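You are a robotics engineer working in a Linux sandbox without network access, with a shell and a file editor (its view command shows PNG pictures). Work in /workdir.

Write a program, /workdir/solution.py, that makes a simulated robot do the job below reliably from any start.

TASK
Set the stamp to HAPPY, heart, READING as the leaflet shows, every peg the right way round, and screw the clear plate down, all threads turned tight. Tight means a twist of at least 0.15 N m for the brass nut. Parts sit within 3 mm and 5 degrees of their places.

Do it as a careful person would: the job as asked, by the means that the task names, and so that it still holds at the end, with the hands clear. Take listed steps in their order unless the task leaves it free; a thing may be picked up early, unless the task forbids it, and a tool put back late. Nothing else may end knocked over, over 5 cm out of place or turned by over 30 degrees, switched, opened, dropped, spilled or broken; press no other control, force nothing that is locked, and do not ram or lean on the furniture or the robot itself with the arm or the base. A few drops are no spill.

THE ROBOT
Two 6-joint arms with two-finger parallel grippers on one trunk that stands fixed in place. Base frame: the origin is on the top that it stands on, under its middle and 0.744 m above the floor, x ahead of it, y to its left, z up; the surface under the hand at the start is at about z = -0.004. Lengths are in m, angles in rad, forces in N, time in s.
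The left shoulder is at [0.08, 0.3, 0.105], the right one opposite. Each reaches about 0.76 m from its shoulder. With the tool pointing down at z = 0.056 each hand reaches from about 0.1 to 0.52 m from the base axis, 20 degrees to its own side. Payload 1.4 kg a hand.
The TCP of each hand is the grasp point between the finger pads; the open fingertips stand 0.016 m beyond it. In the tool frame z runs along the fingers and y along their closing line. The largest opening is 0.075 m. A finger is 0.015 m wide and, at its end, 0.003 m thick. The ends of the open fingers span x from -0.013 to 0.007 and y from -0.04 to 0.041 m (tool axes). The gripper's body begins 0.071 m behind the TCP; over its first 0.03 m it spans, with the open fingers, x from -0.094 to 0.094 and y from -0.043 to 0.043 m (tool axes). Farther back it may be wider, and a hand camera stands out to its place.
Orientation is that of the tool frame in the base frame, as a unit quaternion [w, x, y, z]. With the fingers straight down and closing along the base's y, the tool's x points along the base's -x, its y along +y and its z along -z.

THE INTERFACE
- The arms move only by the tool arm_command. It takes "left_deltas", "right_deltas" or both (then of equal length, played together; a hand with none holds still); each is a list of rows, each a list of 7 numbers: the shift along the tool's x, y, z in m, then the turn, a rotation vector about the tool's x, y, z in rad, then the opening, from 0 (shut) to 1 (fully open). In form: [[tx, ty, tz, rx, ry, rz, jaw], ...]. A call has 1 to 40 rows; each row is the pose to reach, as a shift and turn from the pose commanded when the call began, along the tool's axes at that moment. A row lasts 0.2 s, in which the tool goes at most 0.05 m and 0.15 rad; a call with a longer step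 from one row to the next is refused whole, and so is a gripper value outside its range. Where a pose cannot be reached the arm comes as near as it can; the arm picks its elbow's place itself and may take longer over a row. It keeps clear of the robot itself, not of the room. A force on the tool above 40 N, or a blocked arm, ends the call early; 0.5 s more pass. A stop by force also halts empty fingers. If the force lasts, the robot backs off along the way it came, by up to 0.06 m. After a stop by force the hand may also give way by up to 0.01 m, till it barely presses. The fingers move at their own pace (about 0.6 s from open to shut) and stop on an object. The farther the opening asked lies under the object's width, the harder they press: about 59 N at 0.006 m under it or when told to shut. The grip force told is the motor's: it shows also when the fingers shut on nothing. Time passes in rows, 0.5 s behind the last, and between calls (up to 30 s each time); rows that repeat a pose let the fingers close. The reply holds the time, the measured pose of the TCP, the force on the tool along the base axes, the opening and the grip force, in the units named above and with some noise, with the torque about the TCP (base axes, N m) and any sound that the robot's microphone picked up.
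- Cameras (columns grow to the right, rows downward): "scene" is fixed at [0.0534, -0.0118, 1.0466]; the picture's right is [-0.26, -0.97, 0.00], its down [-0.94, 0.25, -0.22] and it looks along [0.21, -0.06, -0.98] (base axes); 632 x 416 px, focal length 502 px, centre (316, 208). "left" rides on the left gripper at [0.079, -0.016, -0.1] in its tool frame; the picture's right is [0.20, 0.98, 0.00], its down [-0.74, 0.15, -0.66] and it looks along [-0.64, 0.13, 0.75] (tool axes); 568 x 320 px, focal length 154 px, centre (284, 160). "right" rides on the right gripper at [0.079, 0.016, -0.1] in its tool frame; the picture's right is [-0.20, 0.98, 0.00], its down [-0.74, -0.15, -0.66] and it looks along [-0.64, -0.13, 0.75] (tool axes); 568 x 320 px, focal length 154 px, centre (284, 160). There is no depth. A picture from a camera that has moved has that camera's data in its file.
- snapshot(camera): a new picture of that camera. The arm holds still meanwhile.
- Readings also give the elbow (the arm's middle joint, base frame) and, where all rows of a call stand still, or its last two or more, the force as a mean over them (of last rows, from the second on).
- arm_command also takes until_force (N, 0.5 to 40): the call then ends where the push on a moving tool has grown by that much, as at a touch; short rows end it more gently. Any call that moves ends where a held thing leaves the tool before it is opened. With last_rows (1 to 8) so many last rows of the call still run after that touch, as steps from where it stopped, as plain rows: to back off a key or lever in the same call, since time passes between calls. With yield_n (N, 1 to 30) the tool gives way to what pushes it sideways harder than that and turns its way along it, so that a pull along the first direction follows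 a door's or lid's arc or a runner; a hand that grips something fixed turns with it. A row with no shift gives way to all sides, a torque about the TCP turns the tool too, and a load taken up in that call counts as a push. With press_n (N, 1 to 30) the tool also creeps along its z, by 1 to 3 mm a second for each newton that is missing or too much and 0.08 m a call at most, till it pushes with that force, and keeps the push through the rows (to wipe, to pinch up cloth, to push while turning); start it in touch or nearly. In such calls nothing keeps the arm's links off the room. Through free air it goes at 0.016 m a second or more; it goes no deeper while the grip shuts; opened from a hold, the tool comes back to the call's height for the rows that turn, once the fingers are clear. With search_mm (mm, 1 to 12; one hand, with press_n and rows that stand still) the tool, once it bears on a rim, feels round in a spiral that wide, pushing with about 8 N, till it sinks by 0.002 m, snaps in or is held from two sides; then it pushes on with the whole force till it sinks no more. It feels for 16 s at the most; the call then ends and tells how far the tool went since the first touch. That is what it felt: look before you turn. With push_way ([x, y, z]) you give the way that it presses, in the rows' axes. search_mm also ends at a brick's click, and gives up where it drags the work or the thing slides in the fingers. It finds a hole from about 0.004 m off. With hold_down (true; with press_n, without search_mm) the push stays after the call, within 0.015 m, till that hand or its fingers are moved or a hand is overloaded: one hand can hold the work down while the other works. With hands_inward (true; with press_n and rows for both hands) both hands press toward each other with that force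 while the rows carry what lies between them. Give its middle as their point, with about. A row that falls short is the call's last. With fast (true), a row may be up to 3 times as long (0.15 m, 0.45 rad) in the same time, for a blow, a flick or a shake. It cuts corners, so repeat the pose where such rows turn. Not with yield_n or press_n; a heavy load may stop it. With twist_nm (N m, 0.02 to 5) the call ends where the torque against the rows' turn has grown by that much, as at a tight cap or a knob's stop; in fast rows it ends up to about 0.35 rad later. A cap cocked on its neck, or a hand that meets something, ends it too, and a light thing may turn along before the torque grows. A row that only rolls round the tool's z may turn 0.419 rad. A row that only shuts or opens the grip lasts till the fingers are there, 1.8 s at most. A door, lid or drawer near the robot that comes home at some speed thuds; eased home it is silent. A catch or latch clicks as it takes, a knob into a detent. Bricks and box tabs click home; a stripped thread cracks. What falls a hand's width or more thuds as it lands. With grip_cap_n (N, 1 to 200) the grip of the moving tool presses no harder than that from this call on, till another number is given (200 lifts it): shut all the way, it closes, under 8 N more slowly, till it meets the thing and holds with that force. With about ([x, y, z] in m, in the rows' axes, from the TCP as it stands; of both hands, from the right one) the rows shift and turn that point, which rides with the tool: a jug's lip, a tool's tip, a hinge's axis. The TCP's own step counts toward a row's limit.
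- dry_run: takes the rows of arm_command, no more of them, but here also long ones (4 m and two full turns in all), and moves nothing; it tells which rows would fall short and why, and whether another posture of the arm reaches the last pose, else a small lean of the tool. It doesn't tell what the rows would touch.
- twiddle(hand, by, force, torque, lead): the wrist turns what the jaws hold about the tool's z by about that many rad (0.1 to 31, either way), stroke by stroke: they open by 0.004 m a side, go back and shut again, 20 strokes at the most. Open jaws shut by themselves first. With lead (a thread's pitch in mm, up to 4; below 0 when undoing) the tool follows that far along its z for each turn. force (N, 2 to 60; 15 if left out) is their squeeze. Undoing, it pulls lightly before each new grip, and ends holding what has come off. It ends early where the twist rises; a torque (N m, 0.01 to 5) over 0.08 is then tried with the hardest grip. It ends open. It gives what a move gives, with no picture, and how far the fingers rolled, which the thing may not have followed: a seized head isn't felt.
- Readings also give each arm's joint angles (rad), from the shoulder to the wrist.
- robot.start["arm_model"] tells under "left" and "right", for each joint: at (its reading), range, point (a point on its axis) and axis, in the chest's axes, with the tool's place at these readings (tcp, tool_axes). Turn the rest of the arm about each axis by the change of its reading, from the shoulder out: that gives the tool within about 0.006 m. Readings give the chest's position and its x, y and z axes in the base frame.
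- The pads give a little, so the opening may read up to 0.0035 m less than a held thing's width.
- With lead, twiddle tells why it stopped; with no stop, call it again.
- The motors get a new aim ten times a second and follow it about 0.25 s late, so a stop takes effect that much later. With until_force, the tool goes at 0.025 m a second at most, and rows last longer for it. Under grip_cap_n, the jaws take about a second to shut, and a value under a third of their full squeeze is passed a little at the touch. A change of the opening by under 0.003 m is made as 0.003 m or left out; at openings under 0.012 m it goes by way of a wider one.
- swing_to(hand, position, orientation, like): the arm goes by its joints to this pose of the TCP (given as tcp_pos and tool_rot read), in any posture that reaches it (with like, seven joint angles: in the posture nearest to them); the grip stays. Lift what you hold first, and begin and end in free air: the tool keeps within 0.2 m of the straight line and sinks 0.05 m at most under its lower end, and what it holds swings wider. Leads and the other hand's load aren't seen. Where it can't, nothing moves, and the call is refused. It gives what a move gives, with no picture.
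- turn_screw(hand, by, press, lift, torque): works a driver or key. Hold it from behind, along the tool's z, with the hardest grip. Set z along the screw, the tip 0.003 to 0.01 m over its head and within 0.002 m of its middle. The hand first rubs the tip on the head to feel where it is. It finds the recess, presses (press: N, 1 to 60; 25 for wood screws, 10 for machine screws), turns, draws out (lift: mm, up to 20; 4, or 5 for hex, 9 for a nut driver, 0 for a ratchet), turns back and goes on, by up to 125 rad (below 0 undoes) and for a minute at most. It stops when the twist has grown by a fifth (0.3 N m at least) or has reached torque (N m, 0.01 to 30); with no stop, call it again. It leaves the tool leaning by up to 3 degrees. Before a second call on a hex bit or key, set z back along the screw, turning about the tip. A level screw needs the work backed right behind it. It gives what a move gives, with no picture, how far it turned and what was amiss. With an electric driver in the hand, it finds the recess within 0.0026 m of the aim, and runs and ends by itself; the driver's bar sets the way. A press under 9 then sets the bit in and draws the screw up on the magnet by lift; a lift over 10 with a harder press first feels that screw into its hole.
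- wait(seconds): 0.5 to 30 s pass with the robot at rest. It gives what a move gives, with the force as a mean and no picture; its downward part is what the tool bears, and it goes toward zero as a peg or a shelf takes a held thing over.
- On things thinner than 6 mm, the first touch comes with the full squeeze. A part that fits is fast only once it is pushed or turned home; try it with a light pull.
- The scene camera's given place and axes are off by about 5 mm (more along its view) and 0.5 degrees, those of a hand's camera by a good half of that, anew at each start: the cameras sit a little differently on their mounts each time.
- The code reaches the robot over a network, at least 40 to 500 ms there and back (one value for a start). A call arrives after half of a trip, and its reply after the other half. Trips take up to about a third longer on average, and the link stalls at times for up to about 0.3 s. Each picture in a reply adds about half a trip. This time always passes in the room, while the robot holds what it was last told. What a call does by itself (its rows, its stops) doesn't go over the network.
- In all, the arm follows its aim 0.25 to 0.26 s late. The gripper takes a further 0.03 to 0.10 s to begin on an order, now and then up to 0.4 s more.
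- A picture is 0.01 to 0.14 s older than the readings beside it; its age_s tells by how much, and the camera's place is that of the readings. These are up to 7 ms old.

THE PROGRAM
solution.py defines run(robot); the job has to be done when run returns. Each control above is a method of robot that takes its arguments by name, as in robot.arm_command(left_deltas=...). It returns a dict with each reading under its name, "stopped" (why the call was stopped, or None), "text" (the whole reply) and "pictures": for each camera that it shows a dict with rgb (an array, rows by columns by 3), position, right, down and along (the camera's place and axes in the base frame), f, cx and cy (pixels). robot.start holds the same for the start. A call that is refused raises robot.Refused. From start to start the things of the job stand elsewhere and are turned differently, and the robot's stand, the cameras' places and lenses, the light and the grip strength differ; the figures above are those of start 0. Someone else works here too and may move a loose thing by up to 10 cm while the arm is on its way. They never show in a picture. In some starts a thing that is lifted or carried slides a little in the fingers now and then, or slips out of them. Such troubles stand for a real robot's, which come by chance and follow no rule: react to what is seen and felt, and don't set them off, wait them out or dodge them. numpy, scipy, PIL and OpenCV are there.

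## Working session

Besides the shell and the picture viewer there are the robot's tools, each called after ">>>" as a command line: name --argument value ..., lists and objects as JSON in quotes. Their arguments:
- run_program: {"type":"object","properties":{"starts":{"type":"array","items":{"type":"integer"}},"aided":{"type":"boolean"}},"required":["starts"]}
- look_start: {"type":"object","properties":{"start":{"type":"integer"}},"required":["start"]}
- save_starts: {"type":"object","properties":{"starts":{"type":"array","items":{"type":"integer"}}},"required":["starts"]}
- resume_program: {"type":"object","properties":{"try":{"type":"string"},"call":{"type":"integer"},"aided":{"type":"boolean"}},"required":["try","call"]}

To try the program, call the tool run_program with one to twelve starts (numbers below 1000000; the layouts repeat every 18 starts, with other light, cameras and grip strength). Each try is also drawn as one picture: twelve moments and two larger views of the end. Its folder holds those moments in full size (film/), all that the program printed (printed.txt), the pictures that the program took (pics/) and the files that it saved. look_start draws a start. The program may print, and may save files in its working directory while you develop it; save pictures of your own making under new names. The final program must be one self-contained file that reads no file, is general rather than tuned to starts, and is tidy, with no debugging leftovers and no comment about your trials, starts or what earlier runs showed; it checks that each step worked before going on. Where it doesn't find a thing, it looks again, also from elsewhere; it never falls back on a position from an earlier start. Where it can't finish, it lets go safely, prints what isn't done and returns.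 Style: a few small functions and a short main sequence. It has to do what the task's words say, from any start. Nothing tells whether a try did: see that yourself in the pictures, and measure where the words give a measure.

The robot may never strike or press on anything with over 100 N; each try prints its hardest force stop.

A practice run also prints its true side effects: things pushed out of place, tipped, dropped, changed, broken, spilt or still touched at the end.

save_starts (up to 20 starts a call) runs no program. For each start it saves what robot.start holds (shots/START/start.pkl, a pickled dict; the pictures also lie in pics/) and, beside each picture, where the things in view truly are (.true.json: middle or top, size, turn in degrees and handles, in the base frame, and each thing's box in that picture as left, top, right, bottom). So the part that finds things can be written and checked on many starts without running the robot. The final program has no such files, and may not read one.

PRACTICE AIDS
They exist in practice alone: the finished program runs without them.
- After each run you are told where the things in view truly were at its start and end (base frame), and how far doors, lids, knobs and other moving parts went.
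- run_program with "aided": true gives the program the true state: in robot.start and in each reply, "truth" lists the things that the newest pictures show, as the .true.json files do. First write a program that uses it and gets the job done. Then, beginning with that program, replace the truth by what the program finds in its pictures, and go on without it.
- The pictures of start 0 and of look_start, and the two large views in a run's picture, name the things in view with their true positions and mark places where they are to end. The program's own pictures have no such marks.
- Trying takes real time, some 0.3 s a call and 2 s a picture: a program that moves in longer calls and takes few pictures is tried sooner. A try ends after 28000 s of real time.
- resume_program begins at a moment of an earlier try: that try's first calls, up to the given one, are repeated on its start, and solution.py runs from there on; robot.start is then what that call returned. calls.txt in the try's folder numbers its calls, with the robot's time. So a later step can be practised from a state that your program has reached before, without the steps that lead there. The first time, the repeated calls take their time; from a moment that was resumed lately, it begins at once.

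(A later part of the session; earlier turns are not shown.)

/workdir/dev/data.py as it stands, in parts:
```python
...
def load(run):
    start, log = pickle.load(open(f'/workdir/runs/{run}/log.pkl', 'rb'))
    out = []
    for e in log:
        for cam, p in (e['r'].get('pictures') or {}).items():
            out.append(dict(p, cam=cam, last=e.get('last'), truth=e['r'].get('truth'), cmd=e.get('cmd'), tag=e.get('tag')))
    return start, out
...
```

```bash
cd /workdir && cat dev/vis.py dev/edge.py dev/data.py dev/e2.py
```

```text
from kin import *
STROKES = {
    "A": [(-14, -37, -5, 37), (14, -37, 5, 37), (-9, -18, 9, -18)],
    "B": [(-11, -37, -11, 37), (-11, 32, 7, 32, 11, 25, 10, 10, 3, 3, -11, 3), (5, 3, 12, -5, 12, -25, 6, -31, -11, -30)],
    "D": [(-11, -37, -11, 37), (-11, 31, 7, 31, 12, 24, 12, -24, 7, -31, -11, -31)],
    "E": [(-8, -37, -8, 37), (-8, 31, 11, 31), (-8, 2, 9, 2), (-8, -30, 11, -30)],
    "G": [(11, 19, 11, 25, 6, 31, -6, 31, -11, 24, -11, -24, -7, -31, 9, -31, 12, -26, 12, -1, 6, -1)],
    "H": [(-12, -37, -12, 37), (12, -37, 12, 37), (-12, 0, 12, 0)],
    "I": [(0, -37, 0, 37)],
    "K": [(-11, -37, -11, 37), (13, 37, -5, -8), (3, 8, 14, -38)],
    "N": [(-12, -37, -12, 37), (12, -37, 12, 37), (-10, 34, 10, -34)],
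    "O": [(11, 24, 7, 31, -7, 31, -11, 24, -11, -24, -7, -31, 7, -31, 11, -24, 11, 24)],
    "P": [(-10, -37, -10, 37), (-10, 31, 8, 31, 12, 23, 12, 5, 5, 0, -10, 0)],
    "R": [(-11, -37, -11, 37), (-11, 31, 8, 31, 12, 22, 10, 8, 0, 3, -11, 3), (6, 2, 11, -7, 11, -37)],
    "S": [(11, 19, 7, 31, -7, 31, -11, 23, -11, 12, 10, -11, 11, -22, 7, -31, -7, -31, -11, -20)],
    "U": [(-11, 37, -11, -23, -7, -31, 7, -31, 11, -23, 11, 37)],
    "Y": [(-13, 39, 0, -9, 13, 39), (0, -5, 0, -37)],
}
TEX, REACH = 64, 0.8
CFG = dict(pre=0.55, mix=[0.1,0.4,0.5])
def glyph_sheet():
    n = 8 * TEX; k = n / (2 * REACH); out = {}
    def px(p): return np.int32(np.round(n / 2 - 0.5 + k * np.array(p)))
    for name, strokes in STROKES.items():
        im = np.zeros((n, n), np.float32)
        cv2.polylines(im, [px(np.reshape(s, (-1, 2)) / 100) for s in strokes], False, 1, int(0.13 * k))
        im[np.abs(np.arange(n) - n / 2 + .5) > 0.372 * k] = 0
        out[name] = im
    t = np.linspace(0, 2 * np.pi, 60)
    heart = np.c_[16 * np.sin(t) ** 3, 13 * np.cos(t) - 5 * np.cos(2 * t) - 2 * np.cos(3 * t) - np.cos(4 * t) + 2.25]
    out["*"] = cv2.fillPoly(np.zeros((n, n), np.float32), [px(heart * 0.0238)], 1)
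    return {c: cv2.resize(im, (TEX, TEX), interpolation=cv2.INTER_AREA) for c, im in out.items()}
GLYPHS = glyph_sheet()
NAMES = list(GLYPHS)
GLYPHS["?"] = np.mean([GLYPHS[c] for c in NAMES], 0); GLYPHS["?"] = (GLYPHS["?"] + GLYPHS["?"][::-1, ::-1]) / 2
_g = (np.arange(TEX) - TEX / 2 + 0.5) * 2 * REACH / TEX
GX, GY = np.meshgrid(_g, _g)
FACE = (np.maximum(abs(GX), abs(GY)) < 0.5).astype(np.float32)
TEX_TO_LABEL = np.array([[2 * REACH / TEX, 0, _g[0]], [0, 2 * REACH / TEX, _g[0]], [0, 0, 1]])
RIM = np.dstack([(1 - FACE) * (np.round(np.arctan2(GY, GX + 1e-6) / (np.pi / 2)) % 4 == k) for k in range(4)]).astype(np.float32)
SQUARE = np.array([[-.5, -.5], [.5, -.5], [.5, .5], [-.5, .5]])

def apply(T, X):
    return np.asarray(X) @ T[:3, :3].T + T[:3, 3]
def warp(H, P):
    Q = np.asarray(P) @ H[:, :2].T + H[:, 2]
    return Q[..., :2] / Q[..., 2:]

class View:
    def __init__(self, pic):
        self.rgb = pic["rgb"].astype(np.float32)
        self.white = cv2.GaussianBlur(self.rgb, (0, 0), CFG["pre"]) @ np.float32(CFG["mix"]) if CFG["mix"] else cv2.GaussianBlur(self.rgb, (0, 0), CFG["pre"]).min(2)
        self.K = np.array([[pic["f"], 0, pic["cx"] - 0.5], [0, pic["f"], pic["cy"] - 0.5], [0, 0, 1]])
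        self.T = self.told = pose(Rot.from_matrix(np.array([pic["right"], pic["down"], pic["along"]]).T).as_matrix(), pic["position"])
    def plane(self, T, size=1.0):
        M = self.K @ (inv(self.T) @ T)[:3]
        return M[:, [0, 1, 3]] * [size, size, 1]
    def project(self, X):
        Q = apply(inv(self.T), X) @ self.K.T
        return Q[..., :2] / np.maximum(Q[..., 2:], 1e-3)
    def rays(self, uv):
        uv = np.asarray(uv, float)
        d = np.concatenate([uv, np.ones_like(uv[..., :1])], -1) @ np.linalg.inv(self.K).T @ self.T[:3, :3].T
        return d / np.linalg.norm(d, axis=-1, keepdims=True)
    def hit(self, uv, z):
        d = self.rays(uv)
        return self.T[:3, 3] + d * (z - self.T[2, 3]) / np.minimum(d[..., 2:], -0.05)
    def top_down(self, image, z, half, step):
        n = int(2 * half / step)
        c = self.T[:3, 3]
        T = pose(np.eye(3), [c[0] - half, c[1] - half, z])
        H = self.plane(T, step)
        g = np.dstack(np.meshgrid(np.arange(n), np.arange(n))).astype(np.float32)
        Q = g @ H[:, :2].T + H[:, 2]
        uv = np.where(Q[..., 2:] > 0.01, Q[..., :2] / np.maximum(Q[..., 2:], 0.01), -9).astype(np.float32)
        return cv2.remap(image, uv, None, cv2.INTER_LINEAR, borderMode=cv2.BORDER_REPLICATE), T

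def drawn(tex, H, box, blur):
    x0, y0, w, h = box
    M = np.array([[3, 0, 1 - 3 * x0], [0, 3, 1 - 3 * y0], [0, 0, 1]]) @ H @ TEX_TO_LABEL
    im = cv2.warpPerspective(tex, M, (3 * w, 3 * h), borderMode=cv2.BORDER_REPLICATE)
    return cv2.GaussianBlur(im, (0, 0), 3 * blur)[1::3, 1::3].reshape(h * w, -1)

def align_label(view, H, name, blur=0.66, rounds=5):
    """Fit the label's map into the picture; gives the map, the share left unexplained and the contrast."""
    for it in range(rounds + 1):
        quad = warp(H, SQUARE)
        x0, y0 = np.maximum(quad.min(0) - 3, 0).astype(int)
        x1, y1 = np.minimum(quad.max(0) + 5, view.white.shape[::-1]).astype(int)
        if not (6 < x1 - x0 < 90 and 6 < y1 - y0 < 90): return None
        box = (x0, y0, x1 - x0, y1 - y0)
        seen = view.white[y0:y1, x0:x1].ravel()
        rim = drawn(RIM, H, box, blur); face = 1 - rim.sum(1)
        B = np.c_[face, drawn(GLYPHS[name], H, box, blur), rim]
        near = cv2.dilate(face.reshape(y1 - y0, -1), np.ones((3, 3))).ravel()
        w = np.where(near > 0.3, 0.3 + 0.7 * face, 0)
        c = np.linalg.solve((B.T * w) @ B + 1e-3 * np.eye(6), (B.T * w) @ seen)
        ink = -c[1] / (abs(c[0]) + 1)
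        plain = (B @ c).reshape(y1 - y0, -1)
        B = np.c_[B, (plain - cv2.GaussianBlur(plain, (0, 0), 1.2)).ravel()]
        c = np.linalg.solve((B.T * w) @ B + np.diag([1e-3] * 6 + [300]), (B.T * w) @ seen)
        model = B @ c; r = seen - model
        if it == rounds: break
        gy, gx = (g.ravel() for g in np.gradient(model.reshape(y1 - y0, -1)))
        mid = quad.mean(0)
        x, y = (g.ravel() for g in np.meshgrid(np.arange(x0, x1) - mid[0], np.arange(y0, y1) - mid[1]))
        J = -np.c_[gx * x, gx * y, gx, gy * x, gy * y, gy]
        w = w / (1 + (r / (0.25 * abs(c[0]) + 1)) ** 2)
        d = 0.85 * np.linalg.solve((J.T * w) @ J + np.diag([2e3, 2e3, 30] * 2), (J.T * w) @ r).reshape(2, 3)
        d[:, 2] -= d[:, :2] @ mid
        H = (np.eye(3) + np.vstack([d, [0, 0, 0]])) @ H
    inner = face > 0.9
    if inner.sum() < 20 or c[0] <= 0: return None
    miss = np.sqrt(np.mean(r[inner] ** 2)) / (np.std(model[inner]) + 1)
    return dict(H=H, name=name, miss=miss, ink=ink, rim=np.sort(c[2:6])[-2] / c[0], white=c[0], box=box, inner=inner, rest=seen - plain.ravel() + B[:, 1] * c[1], sharp=c[6], area=face.sum())

QUARTER = np.array([[0., -1, 0], [1, 0, 0], [0, 0, 1]])
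TURNED = [(c, k) for c in NAMES for k in range(4)]
STACKS = [np.dstack([np.rot90(GLYPHS[c], -k) for k in range(4)]) for c in NAMES]
def read_label(view, H, blur=0.66, first="?"):
    fit = align_label(view, H, first, blur, 3)
    if fit is None or fit["ink"] < 0.25 or fit["rim"] > 0.9: return None
    G = np.hstack([drawn(s, fit["H"], fit["box"], blur) for s in STACKS])[fit["inner"]]
    G = G - G.mean(0)
    score = -(fit["rest"][fit["inner"]] @ G) / (np.linalg.norm(G, axis=0) + 1e-6)
    order = [TURNED[i] for i in np.argsort(-score) if not (TURNED[i][0] in "HINOS" and TURNED[i][1] > 1)]
    fits = [align_label(view, fit["H"] @ np.linalg.matrix_power(QUARTER, k), c, blur, 4) for c, k in order[:4]]
    fits = sorted((f for f in fits if f), key=lambda f: f["miss"])
    if len(fits) < 2: return None
    fits[0]["lead"] = fits[1]["miss"] / fits[0]["miss"]; fits[0]["second"] = fits[1]["name"]
    return fits[0]

def standing_labels(view, z, side=0.0165, blur=0.66):
    step = 0.0014
    flat, T = view.top_down(view.white, z, 0.26, step)
    n = 17; scores = []
    kinds = [(c, np.radians(a)) for c, angles in (("?", range(0, 180, 15)), ("I", range(0, 180, 15)), ("*", range(0, 360, 30))) for a in angles]
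    for c, a in kinds:
        tex = 0.4 + 0.6 * FACE - 0.85 * GLYPHS[c]
        M = np.array([[side / step, 0, n // 2], [0, side / step, n // 2], [0, 0, 1]]) @ rz(a)
        scores.append(cv2.matchTemplate(flat, drawn(tex, M, (0, 0, n, n), 0.7).reshape(n, n), cv2.TM_CCOEFF_NORMED))
    best = np.max(scores, 0); which = np.argmax(scores, 0)
    out = []
    for y, x in zip(*np.nonzero((best > 0.5) & (best == cv2.dilate(best, np.ones((9, 9)))))):
        c, a = kinds[which[y, x]]
        P = pose(rz(a), apply(T, [(x + n // 2) * step, (y + n // 2) * step, 0]))
        fit = read_label(view, view.plane(P, side), blur, c)
        if fit: fit["ncc"] = best[y, x]; out.append(fit)
    return out
from vis import *
def outline(corners, step=0.003, closed=True, trim=0.0015):
    """Sample points and tangents (n x 6) along a polygon."""
    C = np.asarray(corners, float); out = []
    for a, b in list(zip(C, np.roll(C, -1, 0)))[:None if closed else -1]:
        L = np.linalg.norm(b - a); d = (b - a) / L
        n = step if step >= 1 else max(2, int(L / step))
        out += [np.r_[a + d * t, d] for t in np.linspace(trim, L - trim, n)]
    return np.array(out)
def rect(cx, cy, z, sx, sy):
    return np.c_[SQUARE * [sx, sy] + [cx, cy], [z] * 4]
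def hidden(P, eye, boxes):
    out = np.zeros(len(P), bool)
    for T, half in boxes:
        a = apply(inv(T), P); d = apply(inv(T), eye) - a + 1e-12
        t0, t1 = (-np.asarray(half) - a) / d, (half - a) / d
        lo, hi = np.minimum(t0, t1).max(1), np.maximum(t0, t1).min(1)
        out |= (lo < hi) & (hi > 0) & (lo < 1)
    return out
def find_edges(view, E, reach):
    uv = view.project(E[:, :3])
    t = view.project(E[:, :3] + 1e-4 * E[:, 3:]) - uv
    t /= np.linalg.norm(t, axis=1, keepdims=True) + 1e-12
    n = t[:, ::-1] * [1, -1]
    s = np.arange(-reach - 1.5, reach + 1.6, 0.5)
    g = uv[:, None] + s[:, None] * n[:, None]
    if not hasattr(view, 'soft'): view.soft = cv2.GaussianBlur(view.rgb, (0, 0), 0.6)
    prof = sum(cv2.remap(view.soft, np.float32(g + k * t[:, None]), None, cv2.INTER_CUBIC, borderMode=cv2.BORDER_REPLICATE) for k in (-1, 0, 1)) / 3
    grad = np.linalg.norm(prof[:, 2:] - prof[:, :-2], axis=2)
    peak = (grad[:, 1:-1] >= grad[:, 2:]) & (grad[:, 1:-1] > grad[:, :-2])
    k = np.argmax(peak * np.sqrt(grad[:, 1:-1]) * np.exp(-0.5 * (s[2:-2] / reach) ** 2), 1) + 1
    i = np.arange(len(E)); a, b, c = grad[i, k - 1], grad[i, k], grad[i, k + 1]
    off = s[k + 1] + 0.25 * np.clip((a - c) / np.minimum(a - 2 * b + c, -1e-6), -1, 1)
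    ok = peak.any(1) & (uv > 2).all(1) & (uv < np.array(view.white.shape[::-1]) - 3).all(1)
    return uv + off[:, None] * n, n, ok * b ** 2 / (b ** 2 + 100)
import pickle, json, glob, numpy as np, cv2
np.set_printoptions(precision=4, suppress=True, linewidth=200)
def load(run):
    start, log = pickle.load(open(f'/workdir/runs/{run}/log.pkl', 'rb'))
    out = []
    for e in log:
        for cam, p in (e['r'].get('pictures') or {}).items():
            out.append(dict(p, cam=cam, last=e.get('last'), truth=e['r'].get('truth'), cmd=e.get('cmd'), tag=e.get('tag')))
    return start, out
def truth(layout):
    T = {}
    for s in (layout % 18, layout % 18 + 18):
        for f in glob.glob(f'/workdir/shots/{s}/pics/*.true.json'):
            for t in json.load(open(f))['things']:
                if not any(n == t['name'] and np.linalg.norm(np.array(c) - t['centre']) < 0.004 for n, c in T): T[(t['name'], tuple(t['centre']))] = t
    return list(T.values())
def tile(ims, cols):
    ims = list(ims)
    while len(ims) % cols: ims.append(ims[0] * 0)
    return np.vstack([np.hstack(ims[i:i + cols]) for i in range(0, len(ims), cols)])
def save(name, im):
    im = np.clip(im, 0, 255).astype(np.uint8)
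    cv2.imwrite(f'/workdir/v/{name}.png', im[..., ::-1] if im.ndim == 3 else im)
def views004(s):
    from vis import View
    start, P = load(f'004_start{s}'); C = pickle.load(open('/workdir/dev/cams004.pkl', 'rb')); V = []
    for side in ('left', 'right'):
        for p, c in zip([p for p in P if p['cam'] == side], C[s, side]):
            v = View(p); v.T = c; v.side = side; V.append(v)
    return V
def main(robot):
    rng = np.random.default_rng(1)
    for side, sg in (("left", 1), ("right", -1)):
        A = Arm(robot, side)
        c = A.chain
        A.swing(down([0.38, 0.3 * sg, 0.13], 0))
        n = 0
        q0 = c.ik(A.cmd)
        while n < 36:
            tgt = np.array([rng.uniform(0.22, 0.38), sg * rng.uniform(0.03, 0.32), 0.03])
            az = np.arctan2(tgt[1] - 0.3 * sg, tgt[0] - 0.06)
            yaw = az + rng.uniform(-1.9, 1.9)
            tilt = rng.normal(0, 0.22, 2) * (n % 2)
            Rm = rotv([*tilt, 0]) @ rz(yaw) @ DOWN
            p = tgt + rz(yaw) @ [0.02, 0, 0]; p[2] = rng.uniform(0.1, 0.14)
            T = pose(Rm, p)
            q = c.ik(T)
            if q is None or not ((q > c.lo + 0.04) & (q < c.hi - 0.04)).all(): continue
            path = [c.fk(q0 + (q - q0) * k) for k in np.linspace(0, 1, 9)[1:]]
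            if min(P[2, 3] for P in path) < 0.095: continue
            A.move(*path, step=0.045, turn=0.148, jaw=[1, 0.4, 0.0, 0.7][n % 4] if n < 8 else 1); A.snap(); n += 1; q0 = q
        q = c.ik(down([0.25, 0.5 * sg, 0.14], 0.8 * sg))
        A.move(*[c.fk(q0 + (q - q0) * k) for k in np.linspace(0, 1, 9)[1:]], step=0.045, turn=0.148)
    A.snap("scene")
```

View /workdir/start0/pics/000_scene.png

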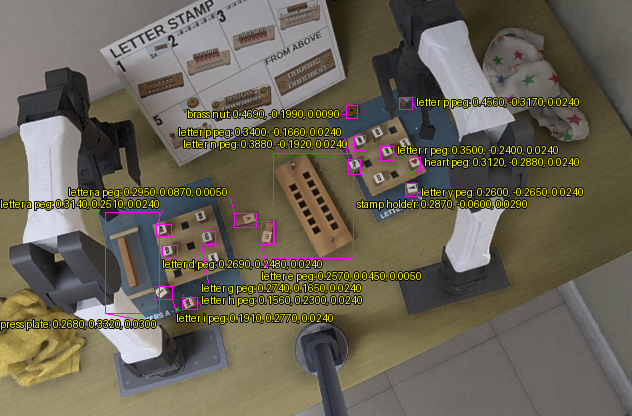

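```bash
cd /workdir && cat dev/b7.py dev/b9.py; python3 -c "
import pickle,json
s=pickle.load(open('shots/0/start.pkl','rb'))
print(s.keys()); print(s['arm_model']); print({k:v for k,v in s['pictures']['left'].items() if k!='rgb'})
s=pickle.load(open('shots/6/start.pkl','rb'));print(s['arm_model'])
print(json.load(open('shots/0/pics/000_scene.true.json')))
"; ls v | head -80
```

```text
from b5 import *
OUT={}
for s in (0,4,16,8):
    for side in ('left','right'):
        ch,V,O,tr=getobs(s,side)
        M=[inv(v.tool)@v.told for v in V]; mount=pose(Rot.from_matrix([m[:3,:3] for m in M]).mean().as_matrix(),np.mean([m[:3,3] for m in M],0))
        for v in V: v.q=ch.ik(v.told@inv(mount),v.qr); v.qc=ch.ik(v.cmd,v.qr)
        C=[]
        for o in sorted(O,key=lambda o:-o[1]['area']):
            if o[1]['miss']>0.3: continue
            for c in C:
                if c[0][1]['name']==o[1]['name'] and np.linalg.norm(np.mean([k[2] for k in c],0)-o[2])<0.02: c.append(o); break
            else: C.append([o])
        C=[c for c in C if len(c)>4]
        vi=np.array([o[0] for c in C for o in c]); li=np.array([j for j,c in enumerate(C) for o in c]); uv=np.array([warp(o[1]['H'],[0,0]) for c in C for o in c])
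        X0=np.array([np.mean([o[2] for o in c],0) for c in C]); anchor=[]
        for j,c in enumerate(C):
            nm={'*':'heart peg'}.get(c[0][1]['name'],'letter %s peg'%c[0][1]['name'].lower())
            t=[t for t in tr if t['name']==nm and np.linalg.norm(X0[j,:2]-t['centre'][:2])<0.02]
            if t: anchor.append((j,t[0]['centre'][:2]+[t[0]['foot_top_z'][1]]))
        aj=[a for a,_ in anchor]; aX=np.array([b for _,b in anchor]).reshape(-1,3); n=len(V)
        def resid(cams,X):
            R=np.array([c[:3,:3] for c in cams])[vi]; p=np.array([c[:3,3] for c in cams])[vi]
            Q=np.einsum('nij,ni->nj',R,X[li]-p); x=Q[:,:2]/Q[:,2:]
            return np.r_[(x*V[0].K[0,0]+V[0].K[:2,2]-uv).ravel()/0.2,(X[aj]-aX).ravel()/0.0006]
        def lever(q):
            T,J=ch.fk(q,True); return J[2]+np.cross(J[3:].T,-0.1*T[:3,2])[:,2]
        for v in V: v.g=lever(v.q)
        E=np.array([v.qc-v.q for v in V]); print(s,side,len(vi),len(C),len(aj),'lag+',(np.percentile(E,80,0)*1e3).round(1),'lag-',(np.percentile(E,20,0)*1e3).round(1))
        for i,v in enumerate(V): v.dq=np.sign(v.q-V[i-1].q) if i else np.sign(E[0])
        for mode,fn in (('dq',lambda v:v.dq),):
            def cams(x):
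                Mx=mount@pose(rotv(x[:3]),x[3:6])
                B=pose(np.eye(3),ch.point[0]); B=B@pose(rotv([x[27],x[28],0]),x[24:27])@inv(B)
                return [B@ch.fk(v.q+x[6:12]+x[12:18]*v.g+x[18:24]*fn(v))@Mx for v in V]
            def model(x):
                return np.r_[resid(cams(x),X0+x[30:].reshape(-1,3)),x[:30]/([.006]*3+[.003]*3+[.05]*6+[.2]*6+[.01]*6+[.015]*3+[.01]*3)]
            r=least_squares(model,np.zeros(30+X0.size),loss='linear',x_scale=0.01,max_nfev=5)
            r=least_squares(model,r.x,loss='soft_l1',x_scale=0.01); r=least_squares(model,r.x,loss='cauchy',f_scale=2,x_scale=0.01); x=r.x
            print('  ',mode,'px %.2f'%(np.median(abs(r.fun[:uv.size]))*.2*1.48),'anch %.2f'%(np.std(r.fun[uv.size:-30])*.6),end='')
        print('\n    cam',np.degrees(x[:3]).round(1),(x[3:6]*1e3).round(1),'off',np.degrees(x[6:12]).round(1),'sag',x[12:18].round(3),'dir',np.degrees(x[18:24]).round(2),'base',(x[24:27]*1e3).round(1),np.degrees(x[27:29]).round(2),'tcp err',((cams(x)[0]@inv(mount@pose(rotv(x[:3]),x[3:6])))[:3,3]*1e3-V[0].tool[:3,3]*1e3).round(1))
        X=X0+x[30:].reshape(-1,3); cs=cams(x); sz=[]
        for v,c in zip(V,cs): v.T=c
        for j,c in enumerate(C):
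            for i,f,_ in c:
                if f['area']>200: Q=V[i].hit(warp(f['H'],SQUARE),X[j,2]); sz.append(np.linalg.norm(Q-np.roll(Q,1,0),axis=1)[:2])
        print('    label size',np.median(sz,0)*1e3,'z',(X[:,2]*1e3).round(1))
        OUT[s,side]=cs; print("   A",[(C[j][0][1]["name"],((X[j]-a)*1e3).round(1).tolist()) for j,a in anchor if np.abs(X[j]-a).max()>0.0012])
pickle.dump(OUT,open('/workdir/dev/cams004.pkl','wb'))
from data import *
from edge import *
from scipy.optimize import least_squares
def fit(V,shape,x,sig,iters=(4,3,2,1.5,1.5)):
    x=np.array(x,float); x0=x.copy(); sig=np.array(sig)
    for reach in iters:
        E,boxes=shape(x); M=[]
        for v in V:
            u=v.project(E[:,:3]); Z=apply(inv(v.T),E[:,:3])[:,2]
            i=np.nonzero((Z>0.03)&(Z<0.2)&(u[:,1]>2)&(u[:,1]<125)&(u[:,0]>2)&(u[:,0]<565)&~hidden(E[:,:3],v.T[:3,3],boxes))[0]
            if len(i): M.append((v,i,*find_edges(v,E[i],reach)))
        def res(x):
            E,_=shape(x); return np.concatenate([((v.project(E[i,:3])-u)*n).sum(1)*w/0.3 for v,i,u,n,w in M]+[(x-x0)/sig])
        r=least_squares(res,x,loss='cauchy',x_scale=sig,max_nfev=8); x=r.x
    return x,np.median(abs(r.fun))*.3*1.48,len(r.fun)
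def holder(x):
    T=pose(rotv([x[4],x[5],0])@rz(x[3]),x[:3]); L,W,a,b,p,r=x[6:]
    E=[outline(rect(0,0,0,L,W),12)]+[outline(rect((k-(n-1)/2)*p,sg*r/2,0,a,b),3,trim=0.003) for n,sg in ((6,1),(7,-1)) for k in range(n)]
    E=np.vstack(E); return np.c_[apply(T,E[:,:3]),E[:,3:]@T[:3,:3].T],[]
def peg(x):
    T=pose(rz(x[3])@rotv([0,np.pi/2+x[4],0]),x[:3]); w,h,a,l=x[5:]
    E=[outline(rect(0,0,0,w,w),4),outline(rect(0,0,-h,w,w),4),outline(rect(0,0,-h-l,a,a),3)]
    for c in SQUARE: E+=[outline([[*c*w,0],[*c*w,-h]],5,False),outline([[*c*a,-h],[*c*a,-h-l]],5,False)]
    E=np.vstack(E); m=0.0003
    return np.c_[apply(T,E[:,:3]),E[:,3:]@T[:3,:3].T],[(T@pose(np.eye(3),[0,0,-h/2]),np.array([w,w,h])/2-m),(T@pose(np.eye(3),[0,0,-h-l/2]),np.array([a,a,l])/2-m)]
def bar(x):
    T=pose(rz(x[3])@rotv([x[4],x[5],0]),x[:3]); l,w,h=x[6:]
    E=np.vstack([outline(rect(0,0,0,l,w),10),outline(rect(0,0,-h,l,w),10)]+[outline([[*c*[l,w],0],[*c*[l,w],-h]],4,False) for c in SQUARE])
    return np.c_[apply(T,E[:,:3]),E[:,3:]@T[:3,:3].T],[(T@pose(np.eye(3),[0,0,-h/2]),np.array([l,w,h])/2-.0003)]
def rack(x):
    T=pose(rz(x[3]),x[:3]); L,W,a,p,r=x[4:]
    E=np.vstack([outline(rect(0,0,0,L,W),12)]+[outline(rect(i*p,j*r,0,a,a),3,trim=0.003) for i in (-1,0,1) for j in (-1,0,1)])
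    return np.c_[apply(T,E[:,:3]),E[:,3:]@T[:3,:3].T],[]
def nut(x):
    a=np.linspace(0,2*np.pi,24,endpoint=False); c,s=np.cos(a),np.sin(a)
    return np.vstack([np.c_[x[0]+r/2*c,x[1]+r/2*s,x[2]+0*c,-s,c,0*c] for r in x[3:]]),[]
if __name__=='__main__':
  for s in (0,4,16,8):
    V=views004(s); tr=truth(s); h=[t for t in tr if t['name']=='stamp holder'][0]; k=h['size'][0]/0.212; z0=h['foot_top_z'][0]
    print('==',s,k,z0)
    for side in ('left','right'):
        W=[v for v in V if v.side==side]
        x,e,n=fit(W,holder,[*h['centre'][:2],z0+0.021*k,np.radians(h['yaw']),0,0,.212*k,.078*k,.015*k,.015*k,.0205*k,.037*k],[.01]*3+[.05]*3+[.003]*6)
        print(side,'holder',(x[:2]-h['centre'][:2])*1e3,'z',(x[2]-z0)/k*1e3,np.degrees(x[3:6]).round(1),(x[6:]/k*1e3).round(2),round(e,2),n)
    for t in tr:
        W=[v for v in V if v.side==('left' if t['centre'][1]>0 else 'right')]
        if 'peg' in t['name'] and t['tilt']>80:
            R=[fit(W,peg,[*(t['centre']+rz(a)@[.0217*k,0,0]),a,0,.018*k,.022*k,.014*k,.019*k],[.01]*3+[.1,.02]+[.003]*4) for a in np.radians(t['yaw']+np.array([0,90,180,270]))]
            j=int(np.argmin([abs(r[0][5]/k-.018)+abs(r[0][6]/k-.022)+abs(r[0][7]/k-.014)+r[1]*.01 for r in R])); x,e,n=R[j]
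            print('  peg',j,(x[2]-z0)/k*1e3,(x[5:]/k*1e3).round(2),round(e,2),n)
        if t['name']=='press plate':
            x,e,n=fit(W,bar,[*t['centre'][:2],t['centre'][2]+.0155*k,np.radians(t['yaw']),0,0,.1*k,.015*k,.025*k],[.01]*3+[.1]*3+[.02,.003,.003],(8,6,4,3,2,1.5))
            print('  bar',(x[:3]-t['centre'])/k*1e3,np.degrees(x[3:6]).round(1),t['tilt'],(x[6:]/k*1e3).round(2),round(e,2),n)
        if t['name']=='letter r peg':
            x,e,n=fit(W,rack,[*t['centre'][:2],t['foot_top_z'][0]+.012*k,np.radians(t['yaw']),.122*k,.135*k,.016*k,.0415*k,.045*k],[.003]*3+[.03]+[.005]*5,(6,4,3,2,1.5))
            print('  rack',(x[:2]-t['centre'][:2])/k*1e3,(x[2]-t['foot_top_z'][0])/k*1e3,(x[4:]/k*1e3).round(2),round(e,2),n)
        if t['name']=='brass nut' and t['tilt']<3:
            x,e,n=fit(W,nut,[*t['centre'][:2],t['foot_top_z'][1],.025*k,.007*k],[.003]*5)
            print('  nut',(x[:3]-t['centre'])/k*1e3,(x[3:]/k*1e3).round(2),round(e,2),n)
dict_keys(['stopped', 'text', 'clock', 'left_tcp_pos', 'left_tool_rot', 'left_force', 'left_ft_torque', 'left_grip_width', 'left_grasp_force', 'left_joint angles', 'left_elbow', 'right_tcp_pos', 'right_tool_rot', 'right_force', 'right_ft_torque', 'right_grip_width', 'right_grasp_force', 'right_joint angles', 'right_elbow', 'chest position', 'chest axes', 'pictures', 'arm_model'])
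{'left': {'at': [0.00995, 0.43982, 0.0, 1.29346, 1.41215, 1.5598, 0.01257], 'range': [[-2.58309, 3.01942], [-1.53589, 2.05949], [0.0, 0.0], [0.03491, 3.05433], [-1.53589, 1.53589], [0.03491, 3.10669], [-2.05949, 2.05949]], 'point': [[0.06, 0.3, -0.0409], [0.08, 0.2998, 0.0], [0.08, 0.2998, 0.0], [0.1924, 0.2987, 0.2389], [0.4439, 0.2962, 0.2585], [0.4831, 0.2958, 0.1843], [0.4434, 0.2958, 0.1492]], 'axis': [[0.0, 0.0, -1.0], [0.0099, 1.0, 0.0], [0.0, 0.0, 0.0], [0.0099, 1.0, 0.0], [0.0099, 1.0, 0.0], [0.9999, -0.0099, -0.0038], [0.0039, 0.011, 0.9999]], 'slides': [False, False, False, False, False, False, False], 'tcp': [0.3989, 0.2942, 0.0184], 'tool_axes': [[-1.0, -0.0026, 0.004], [-0.0027, 0.9999, -0.011], [-0.0039, -0.011, -0.9999]]}, 'right': {'at': [0.00803, 0.45379, 0.0, 1.2781, 1.44112, 1.55858, 0.01047], 'range': [[-2.58309, 3.01942], [-1.53589, 2.05949], [0.0, 0.0], [0.03491, 3.05433], [-1.53589, 1.53589], [0.03491, 3.10669], [-2.05949, 2.05949]], 'point': [[0.06, -0.3, -0.0409], [0.08, -0.2998, 0.0], [0.08, -0.2998, 0.0], [0.1957, -0.2989, 0.2373], [0.4472, -0.2969, 0.2573], [0.4843, -0.2966, 0.1821], [0.4437, -0.2965, 0.148]], 'axis': [[0.0, 0.0, 1.0], [-0.0079, 1.0, 0.0], [0.0, 0.0, 0.0], [-0.0079, 1.0, 0.0], [-0.0079, 1.0, 0.0], [-0.9995, -0.0079, 0.0314], [-0.0315, 0.012, -0.9994]], 'slides': [False, False, False, False, False, False, False], 'tcp': [0.3956, -0.2948, 0.0185], 'tool_axes': [[-0.9995, 0.0025, 0.0315], [0.0028, 0.9999, 0.0119], [-0.0315, 0.012, -0.9994]]}}
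{'position': array([0.3209, 0.2788, 0.2237]), 'right': array([-0.2061,  0.9785, -0.01  ]), 'down': array([0.7415, 0.1629, 0.6509]), 'along': array([ 0.6385,  0.1268, -0.7591]), 'f': 153.6, 'cx': 284.0, 'cy': 160.0, 'age_s': 0.115}
{'left': {'at': [0.00942, 0.43773, 0.0, 1.33204, 1.38597, 1.55928, 0.01117], 'range': [[-2.58309, 3.01942], [-1.53589, 2.05949], [0.0, 0.0], [0.03491, 3.05433], [-1.53589, 1.53589], [0.03491, 3.10669], [-2.05949, 2.05949]], 'point': [[0.06, 0.3, -0.0409], [0.08, 0.2998, 0.0], [0.08, 0.2998, 0.0], [0.1919, 0.2987, 0.2391], [0.4439, 0.2963, 0.2495], [0.4824, 0.296, 0.175], [0.4424, 0.296, 0.1402]], 'axis': [[0.0, 0.0, -1.0], [0.0095, 1.0, 0.0], [0.0, 0.0, 0.0], [0.0095, 1.0, 0.0], [0.0095, 1.0, 0.0], [0.9999, -0.0095, -0.0142], [0.0143, 0.0113, 0.9998]], 'slides': [False, False, False, False, False, False, False], 'tcp': [0.3965, 0.2944, 0.0099], 'tool_axes': [[-0.9999, -0.0017, 0.0143], [-0.0019, 0.9999, -0.0113], [-0.0143, -0.0113, -0.9998]]}, 'right': {'at': [-1.08455, 0.38205, 0.0, 1.3994, 1.34844, 1.58266, -1.07774], 'range': [[-2.58309, 3.01942], [-1.53589, 2.05949], [0.0, 0.0], [0.03491, 3.05433], [-1.53589, 1.53589], [0.03491, 3.10669], [-2.05949, 2.05949]], 'point': [[0.06, -0.3, -0.0409], [0.0694, -0.3177, 0.0], [0.0694, -0.3177, 0.0], [0.1154, -0.4047, 0.245], [0.2332, -0.6276, 0.2525], [0.252, -0.6633, 0.1789], [0.2334, -0.6289, 0.1432]], 'axis': [[0.0, 0.0, 1.0], [0.8841, 0.4673, 0.0], [0.0, 0.0, 0.0], [0.8841, 0.4673, 0.0], [0.8841, 0.4673, 0.0], [-0.4672, 0.8841, -0.0116], [-0.005, -0.0158, -0.9999]], 'slides': [False, False, False, False, False, False, False], 'tcp': [0.1887, -0.6307, 0.0124], 'tool_axes': [[-1.0, 0.007, 0.0049], [0.0069, 0.9999, -0.0158], [-0.005, -0.0158, -0.9999]]}}
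{'time_s': 0.0, 'things': [{'name': 'stamp holder', 'centre': [0.287, -0.06, 0.029], 'size': [0.214, 0.079, 0.067], 'yaw': 13.0, 'tilt': 0, 'foot_top_z': [-0.004, 0.062], 'box': [273, 153, 353, 258]}, {'name': 'letter a peg', 'centre': [0.314, 0.251, 0.024], 'size': [0.018, 0.018, 0.044], 'yaw': -86.0, 'tilt': 0, 'foot_top_z': [0.002, 0.046], 'box': [156, 224, 171, 236]}, {'name': 'letter a peg', 'centre': [0.295, 0.087, 0.005], 'size': [0.018, 0.018, 0.044], 'yaw': -176.0, 'tilt': 90, 'foot_top_z': [-0.004, 0.014], 'box': [234, 213, 256, 227]}, {'name': 'letter d peg', 'centre': [0.269, 0.248, 0.024], 'size': [0.018, 0.018, 0.044], 'yaw': -86.0, 'tilt': 0, 'foot_top_z': [0.002, 0.046], 'box': [162, 245, 177, 257]}, {'name': 'letter e peg', 'centre': [0.257, 0.045, 0.005], 'size': [0.018, 0.018, 0.044], 'yaw': -117.0, 'tilt': 90, 'foot_top_z': [-0.004, 0.014], 'box': [261, 221, 274, 244]}, {'name': 'letter g peg', 'centre': [0.274, 0.165, 0.024], 'size': [0.018, 0.018, 0.044], 'yaw': -86.0, 'tilt': 0, 'foot_top_z': [0.002, 0.046], 'box': [201, 231, 215, 244]}, {'name': 'letter h peg', 'centre': [0.156, 0.23, 0.024], 'size': [0.018, 0.018, 0.044], 'yaw': -80.0, 'tilt': 0, 'foot_top_z': [0.002, 0.046], 'box': [182, 297, 197, 309]}, {'name': 'letter i peg', 'centre': [0.191, 0.277, 0.024], 'size': [0.018, 0.018, 0.044], 'yaw': 23.0, 'tilt': 0, 'foot_top_z': [0.002, 0.046], 'box': [155, 286, 172, 299]}, {'name': 'letter n peg', 'centre': [0.388, -0.192, 0.024], 'size': [0.018, 0.018, 0.044], 'yaw': -81.0, 'tilt': 0, 'foot_top_z': [0.002, 0.046], 'box': [354, 135, 365, 150]}, {'name': 'letter p peg', 'centre': [0.456, -0.317, 0.024], 'size': [0.018, 0.018, 0.044], 'yaw': -155.0, 'tilt': 0, 'foot_top_z': [0.002, 0.046], 'box': [399, 97, 412, 109]}, {'name': 'letter p peg', 'centre':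 [0.34, -0.166, 0.024], 'size': [0.018, 0.018, 0.044], 'yaw': -76.0, 'tilt': 0, 'foot_top_z': [0.002, 0.046], 'box': [348, 159, 360, 174]}, {'name': 'letter r peg', 'centre': [0.35, -0.24, 0.024], 'size': [0.018, 0.018, 0.044], 'yaw': -81.0, 'tilt': 0, 'foot_top_z': [0.002, 0.046], 'box': [380, 146, 393, 160]}, {'name': 'letter y peg', 'centre': [0.26, -0.265, 0.024], 'size': [0.018, 0.018, 0.044], 'yaw': 176.0, 'tilt': 0, 'foot_top_z': [0.002, 0.046], 'box': [405, 183, 417, 196]}, {'name': 'heart peg', 'centre': [0.312, -0.288, 0.024], 'size': [0.018, 0.018, 0.044], 'yaw': -81.0, 'tilt': 0, 'foot_top_z': [0.002, 0.046], 'box': [407, 157, 420, 171]}, {'name': 'press plate', 'centre': [0.268, 0.332, 0.03], 'size': [0.209, 0.058, 0.031], 'yaw': 4.0, 'tilt': 0, 'foot_top_z': [0.014, 0.046], 'box': [105, 212, 159, 313]}, {'name': 'brass nut', 'centre': [0.469, -0.199, 0.009], 'size': [0.026, 0.026, 0.015], 'yaw': 0.0, 'tilt': 0, 'foot_top_z': [0.002, 0.016], 'box': [346, 105, 357, 118]}]}
a.png
b.png
m0.png
m1.png
m2.png
```

```bash
cd /workdir && ls runs/004_start0 runs/004_start0/pics | head -20; cat mont.py; python3 mont.py v/a.png 1.4 2 runs/004_start0/pics/0{03,08,15,22,40,50}_*.png; ls runs/004_start0/pics | wc
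```

```text
runs/004_start0:
calls.txt
film
film.png
log.pkl
pics
printed.txt
solution.py

runs/004_start0/pics:
000_left.json
000_left.png
000_right.json
000_right.png
000_scene.json
000_scene.png
003_left.json
003_left.png
006_left.json
006_left.png
import sys,cv2,numpy as np
# mont.py out scale cols [crop=x0,y0,x1,y1] files...
out,s,cols=sys.argv[1],float(sys.argv[2]),int(sys.argv[3]); fs=sys.argv[4:]; crop=None
if fs[0].startswith('crop='): crop=list(map(int,fs[0][5:].split(','))); fs=fs[1:]
ims=[]
for f in fs:
    im=cv2.imread(f)
    if crop: im=im[crop[1]:crop[3],crop[0]:crop[2]]
    im=cv2.resize(im,None,fx=s,fy=s,interpolation=cv2.INTER_CUBIC if s>1 else cv2.INTER_AREA)
    if ims: im=cv2.resize(im,ims[0].shape[1::-1])
    cv2.putText(im,f.split('/')[-1][:-4],(3,im.shape[0]-5),0,0.5,(0,255,255),1); ims.append(im)
while len(ims)%cols: ims.append(ims[0]*0)
cv2.imwrite(out,np.vstack([np.hstack(ims[i:i+cols]) for i in range(0,len(ims),cols)]))
    152     152    2130[ WARN:0@0.014] global loadsave.cpp:275 findDecoder imread_('runs/004_start0/pics/008_*.png'): can't open/read file: check file path/integrity
Traceback (most recent call last):
  File "/workdir/mont.py", line 9, in <module>
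    im=cv2.resize(im,None,fx=s,fy=s,interpolation=cv2.INTER_CUBIC if s>1 else cv2.INTER_AREA)
cv2.error: OpenCV(4.12.0) /io/opencv/modules/imgproc/src/resize.cpp:4208: error: (-215:Assertion failed) !ssize.empty() in function 'resize'
```

View /workdir/v/a.png

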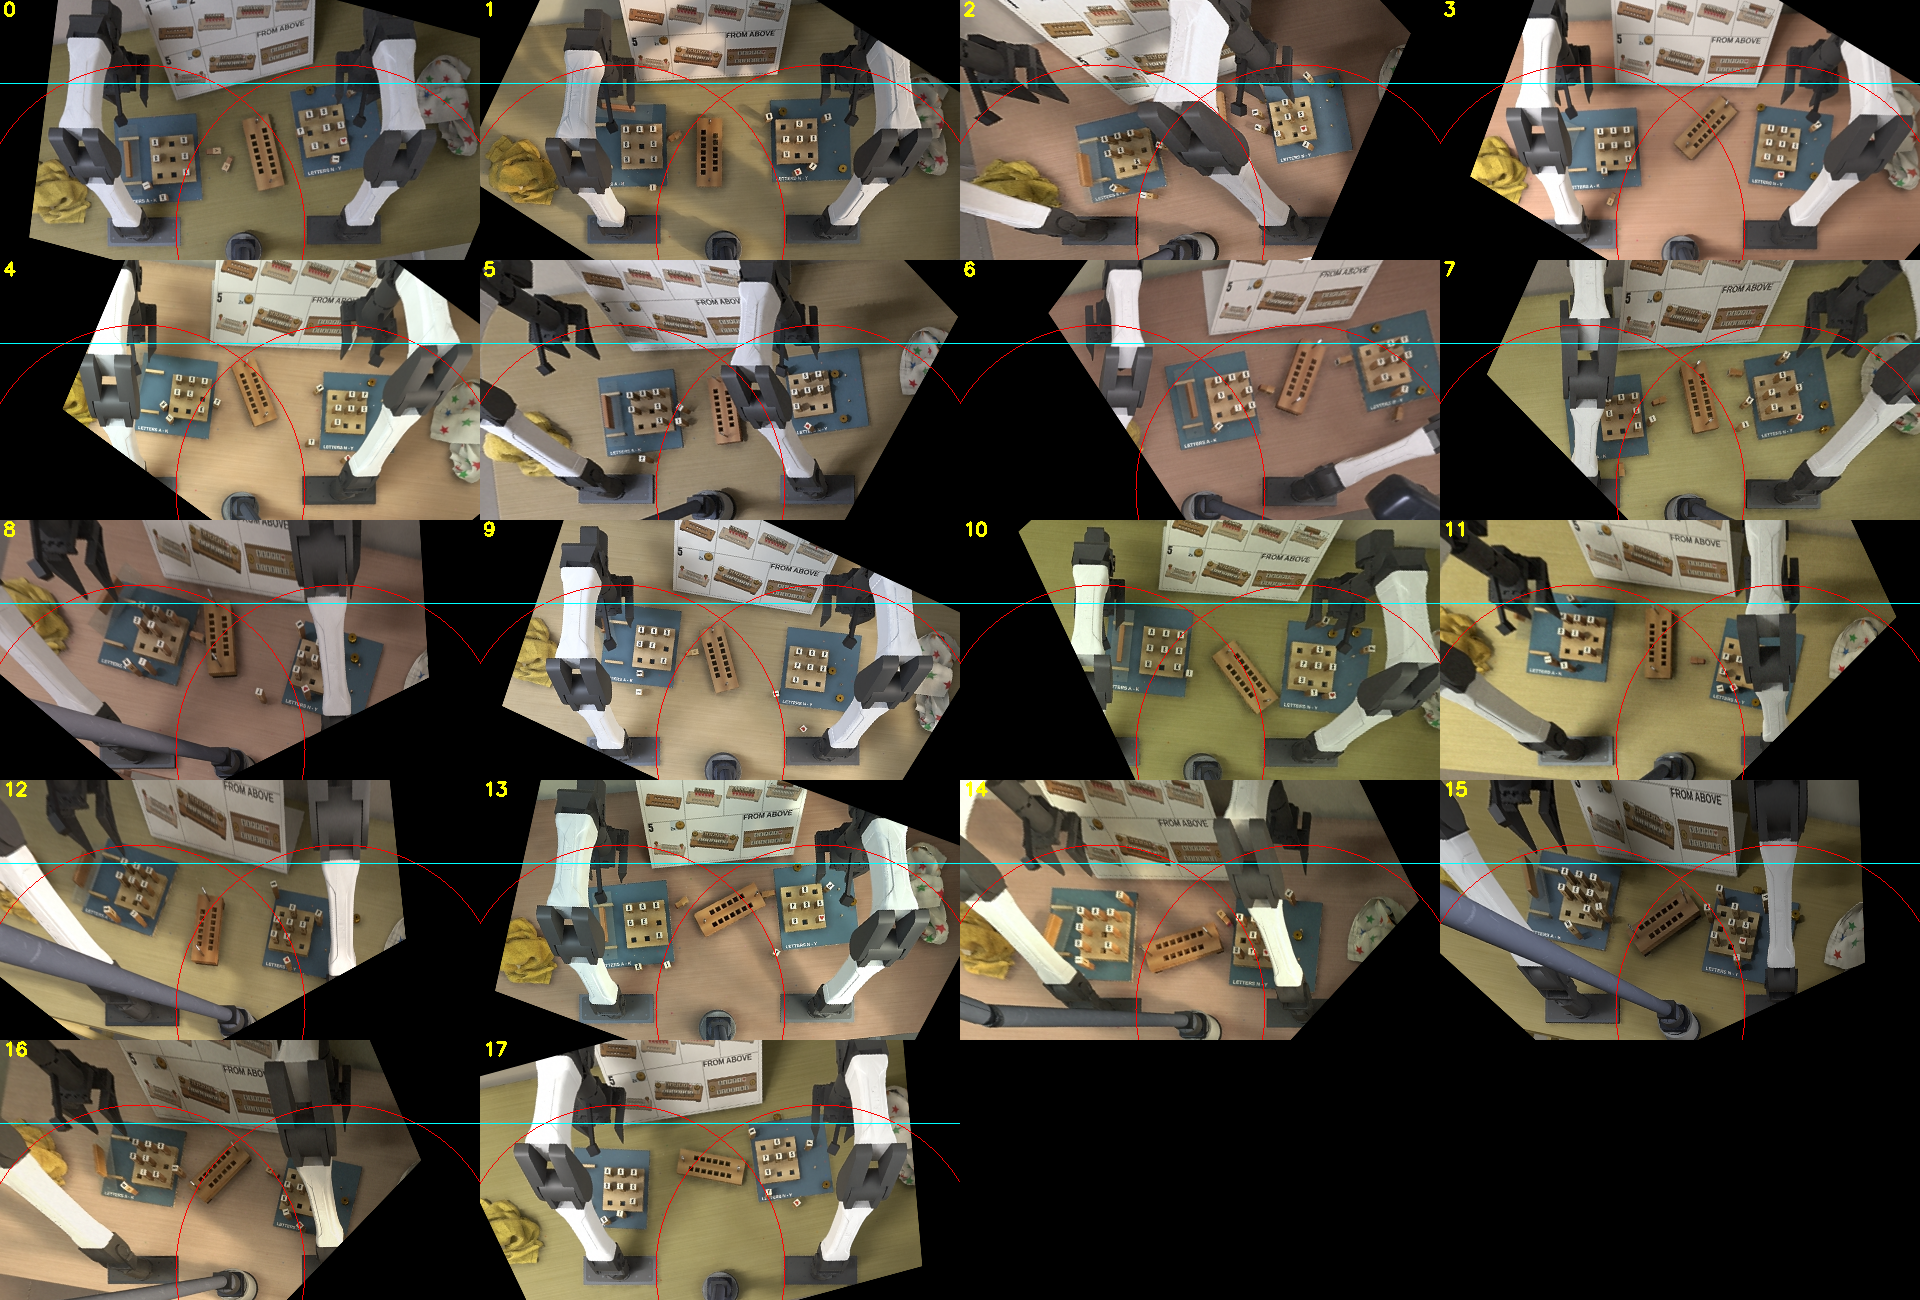

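```bash
cd /workdir && cp v/a.png v/layouts.png; F=($(ls runs/004_start0/pics/*.png)); python3 mont.py v/b.png 1.5 2 ${F[4]} ${F[5]} ${F[14]} ${F[22]} ${F[41]} ${F[52]}
```

```text
(no output)
```

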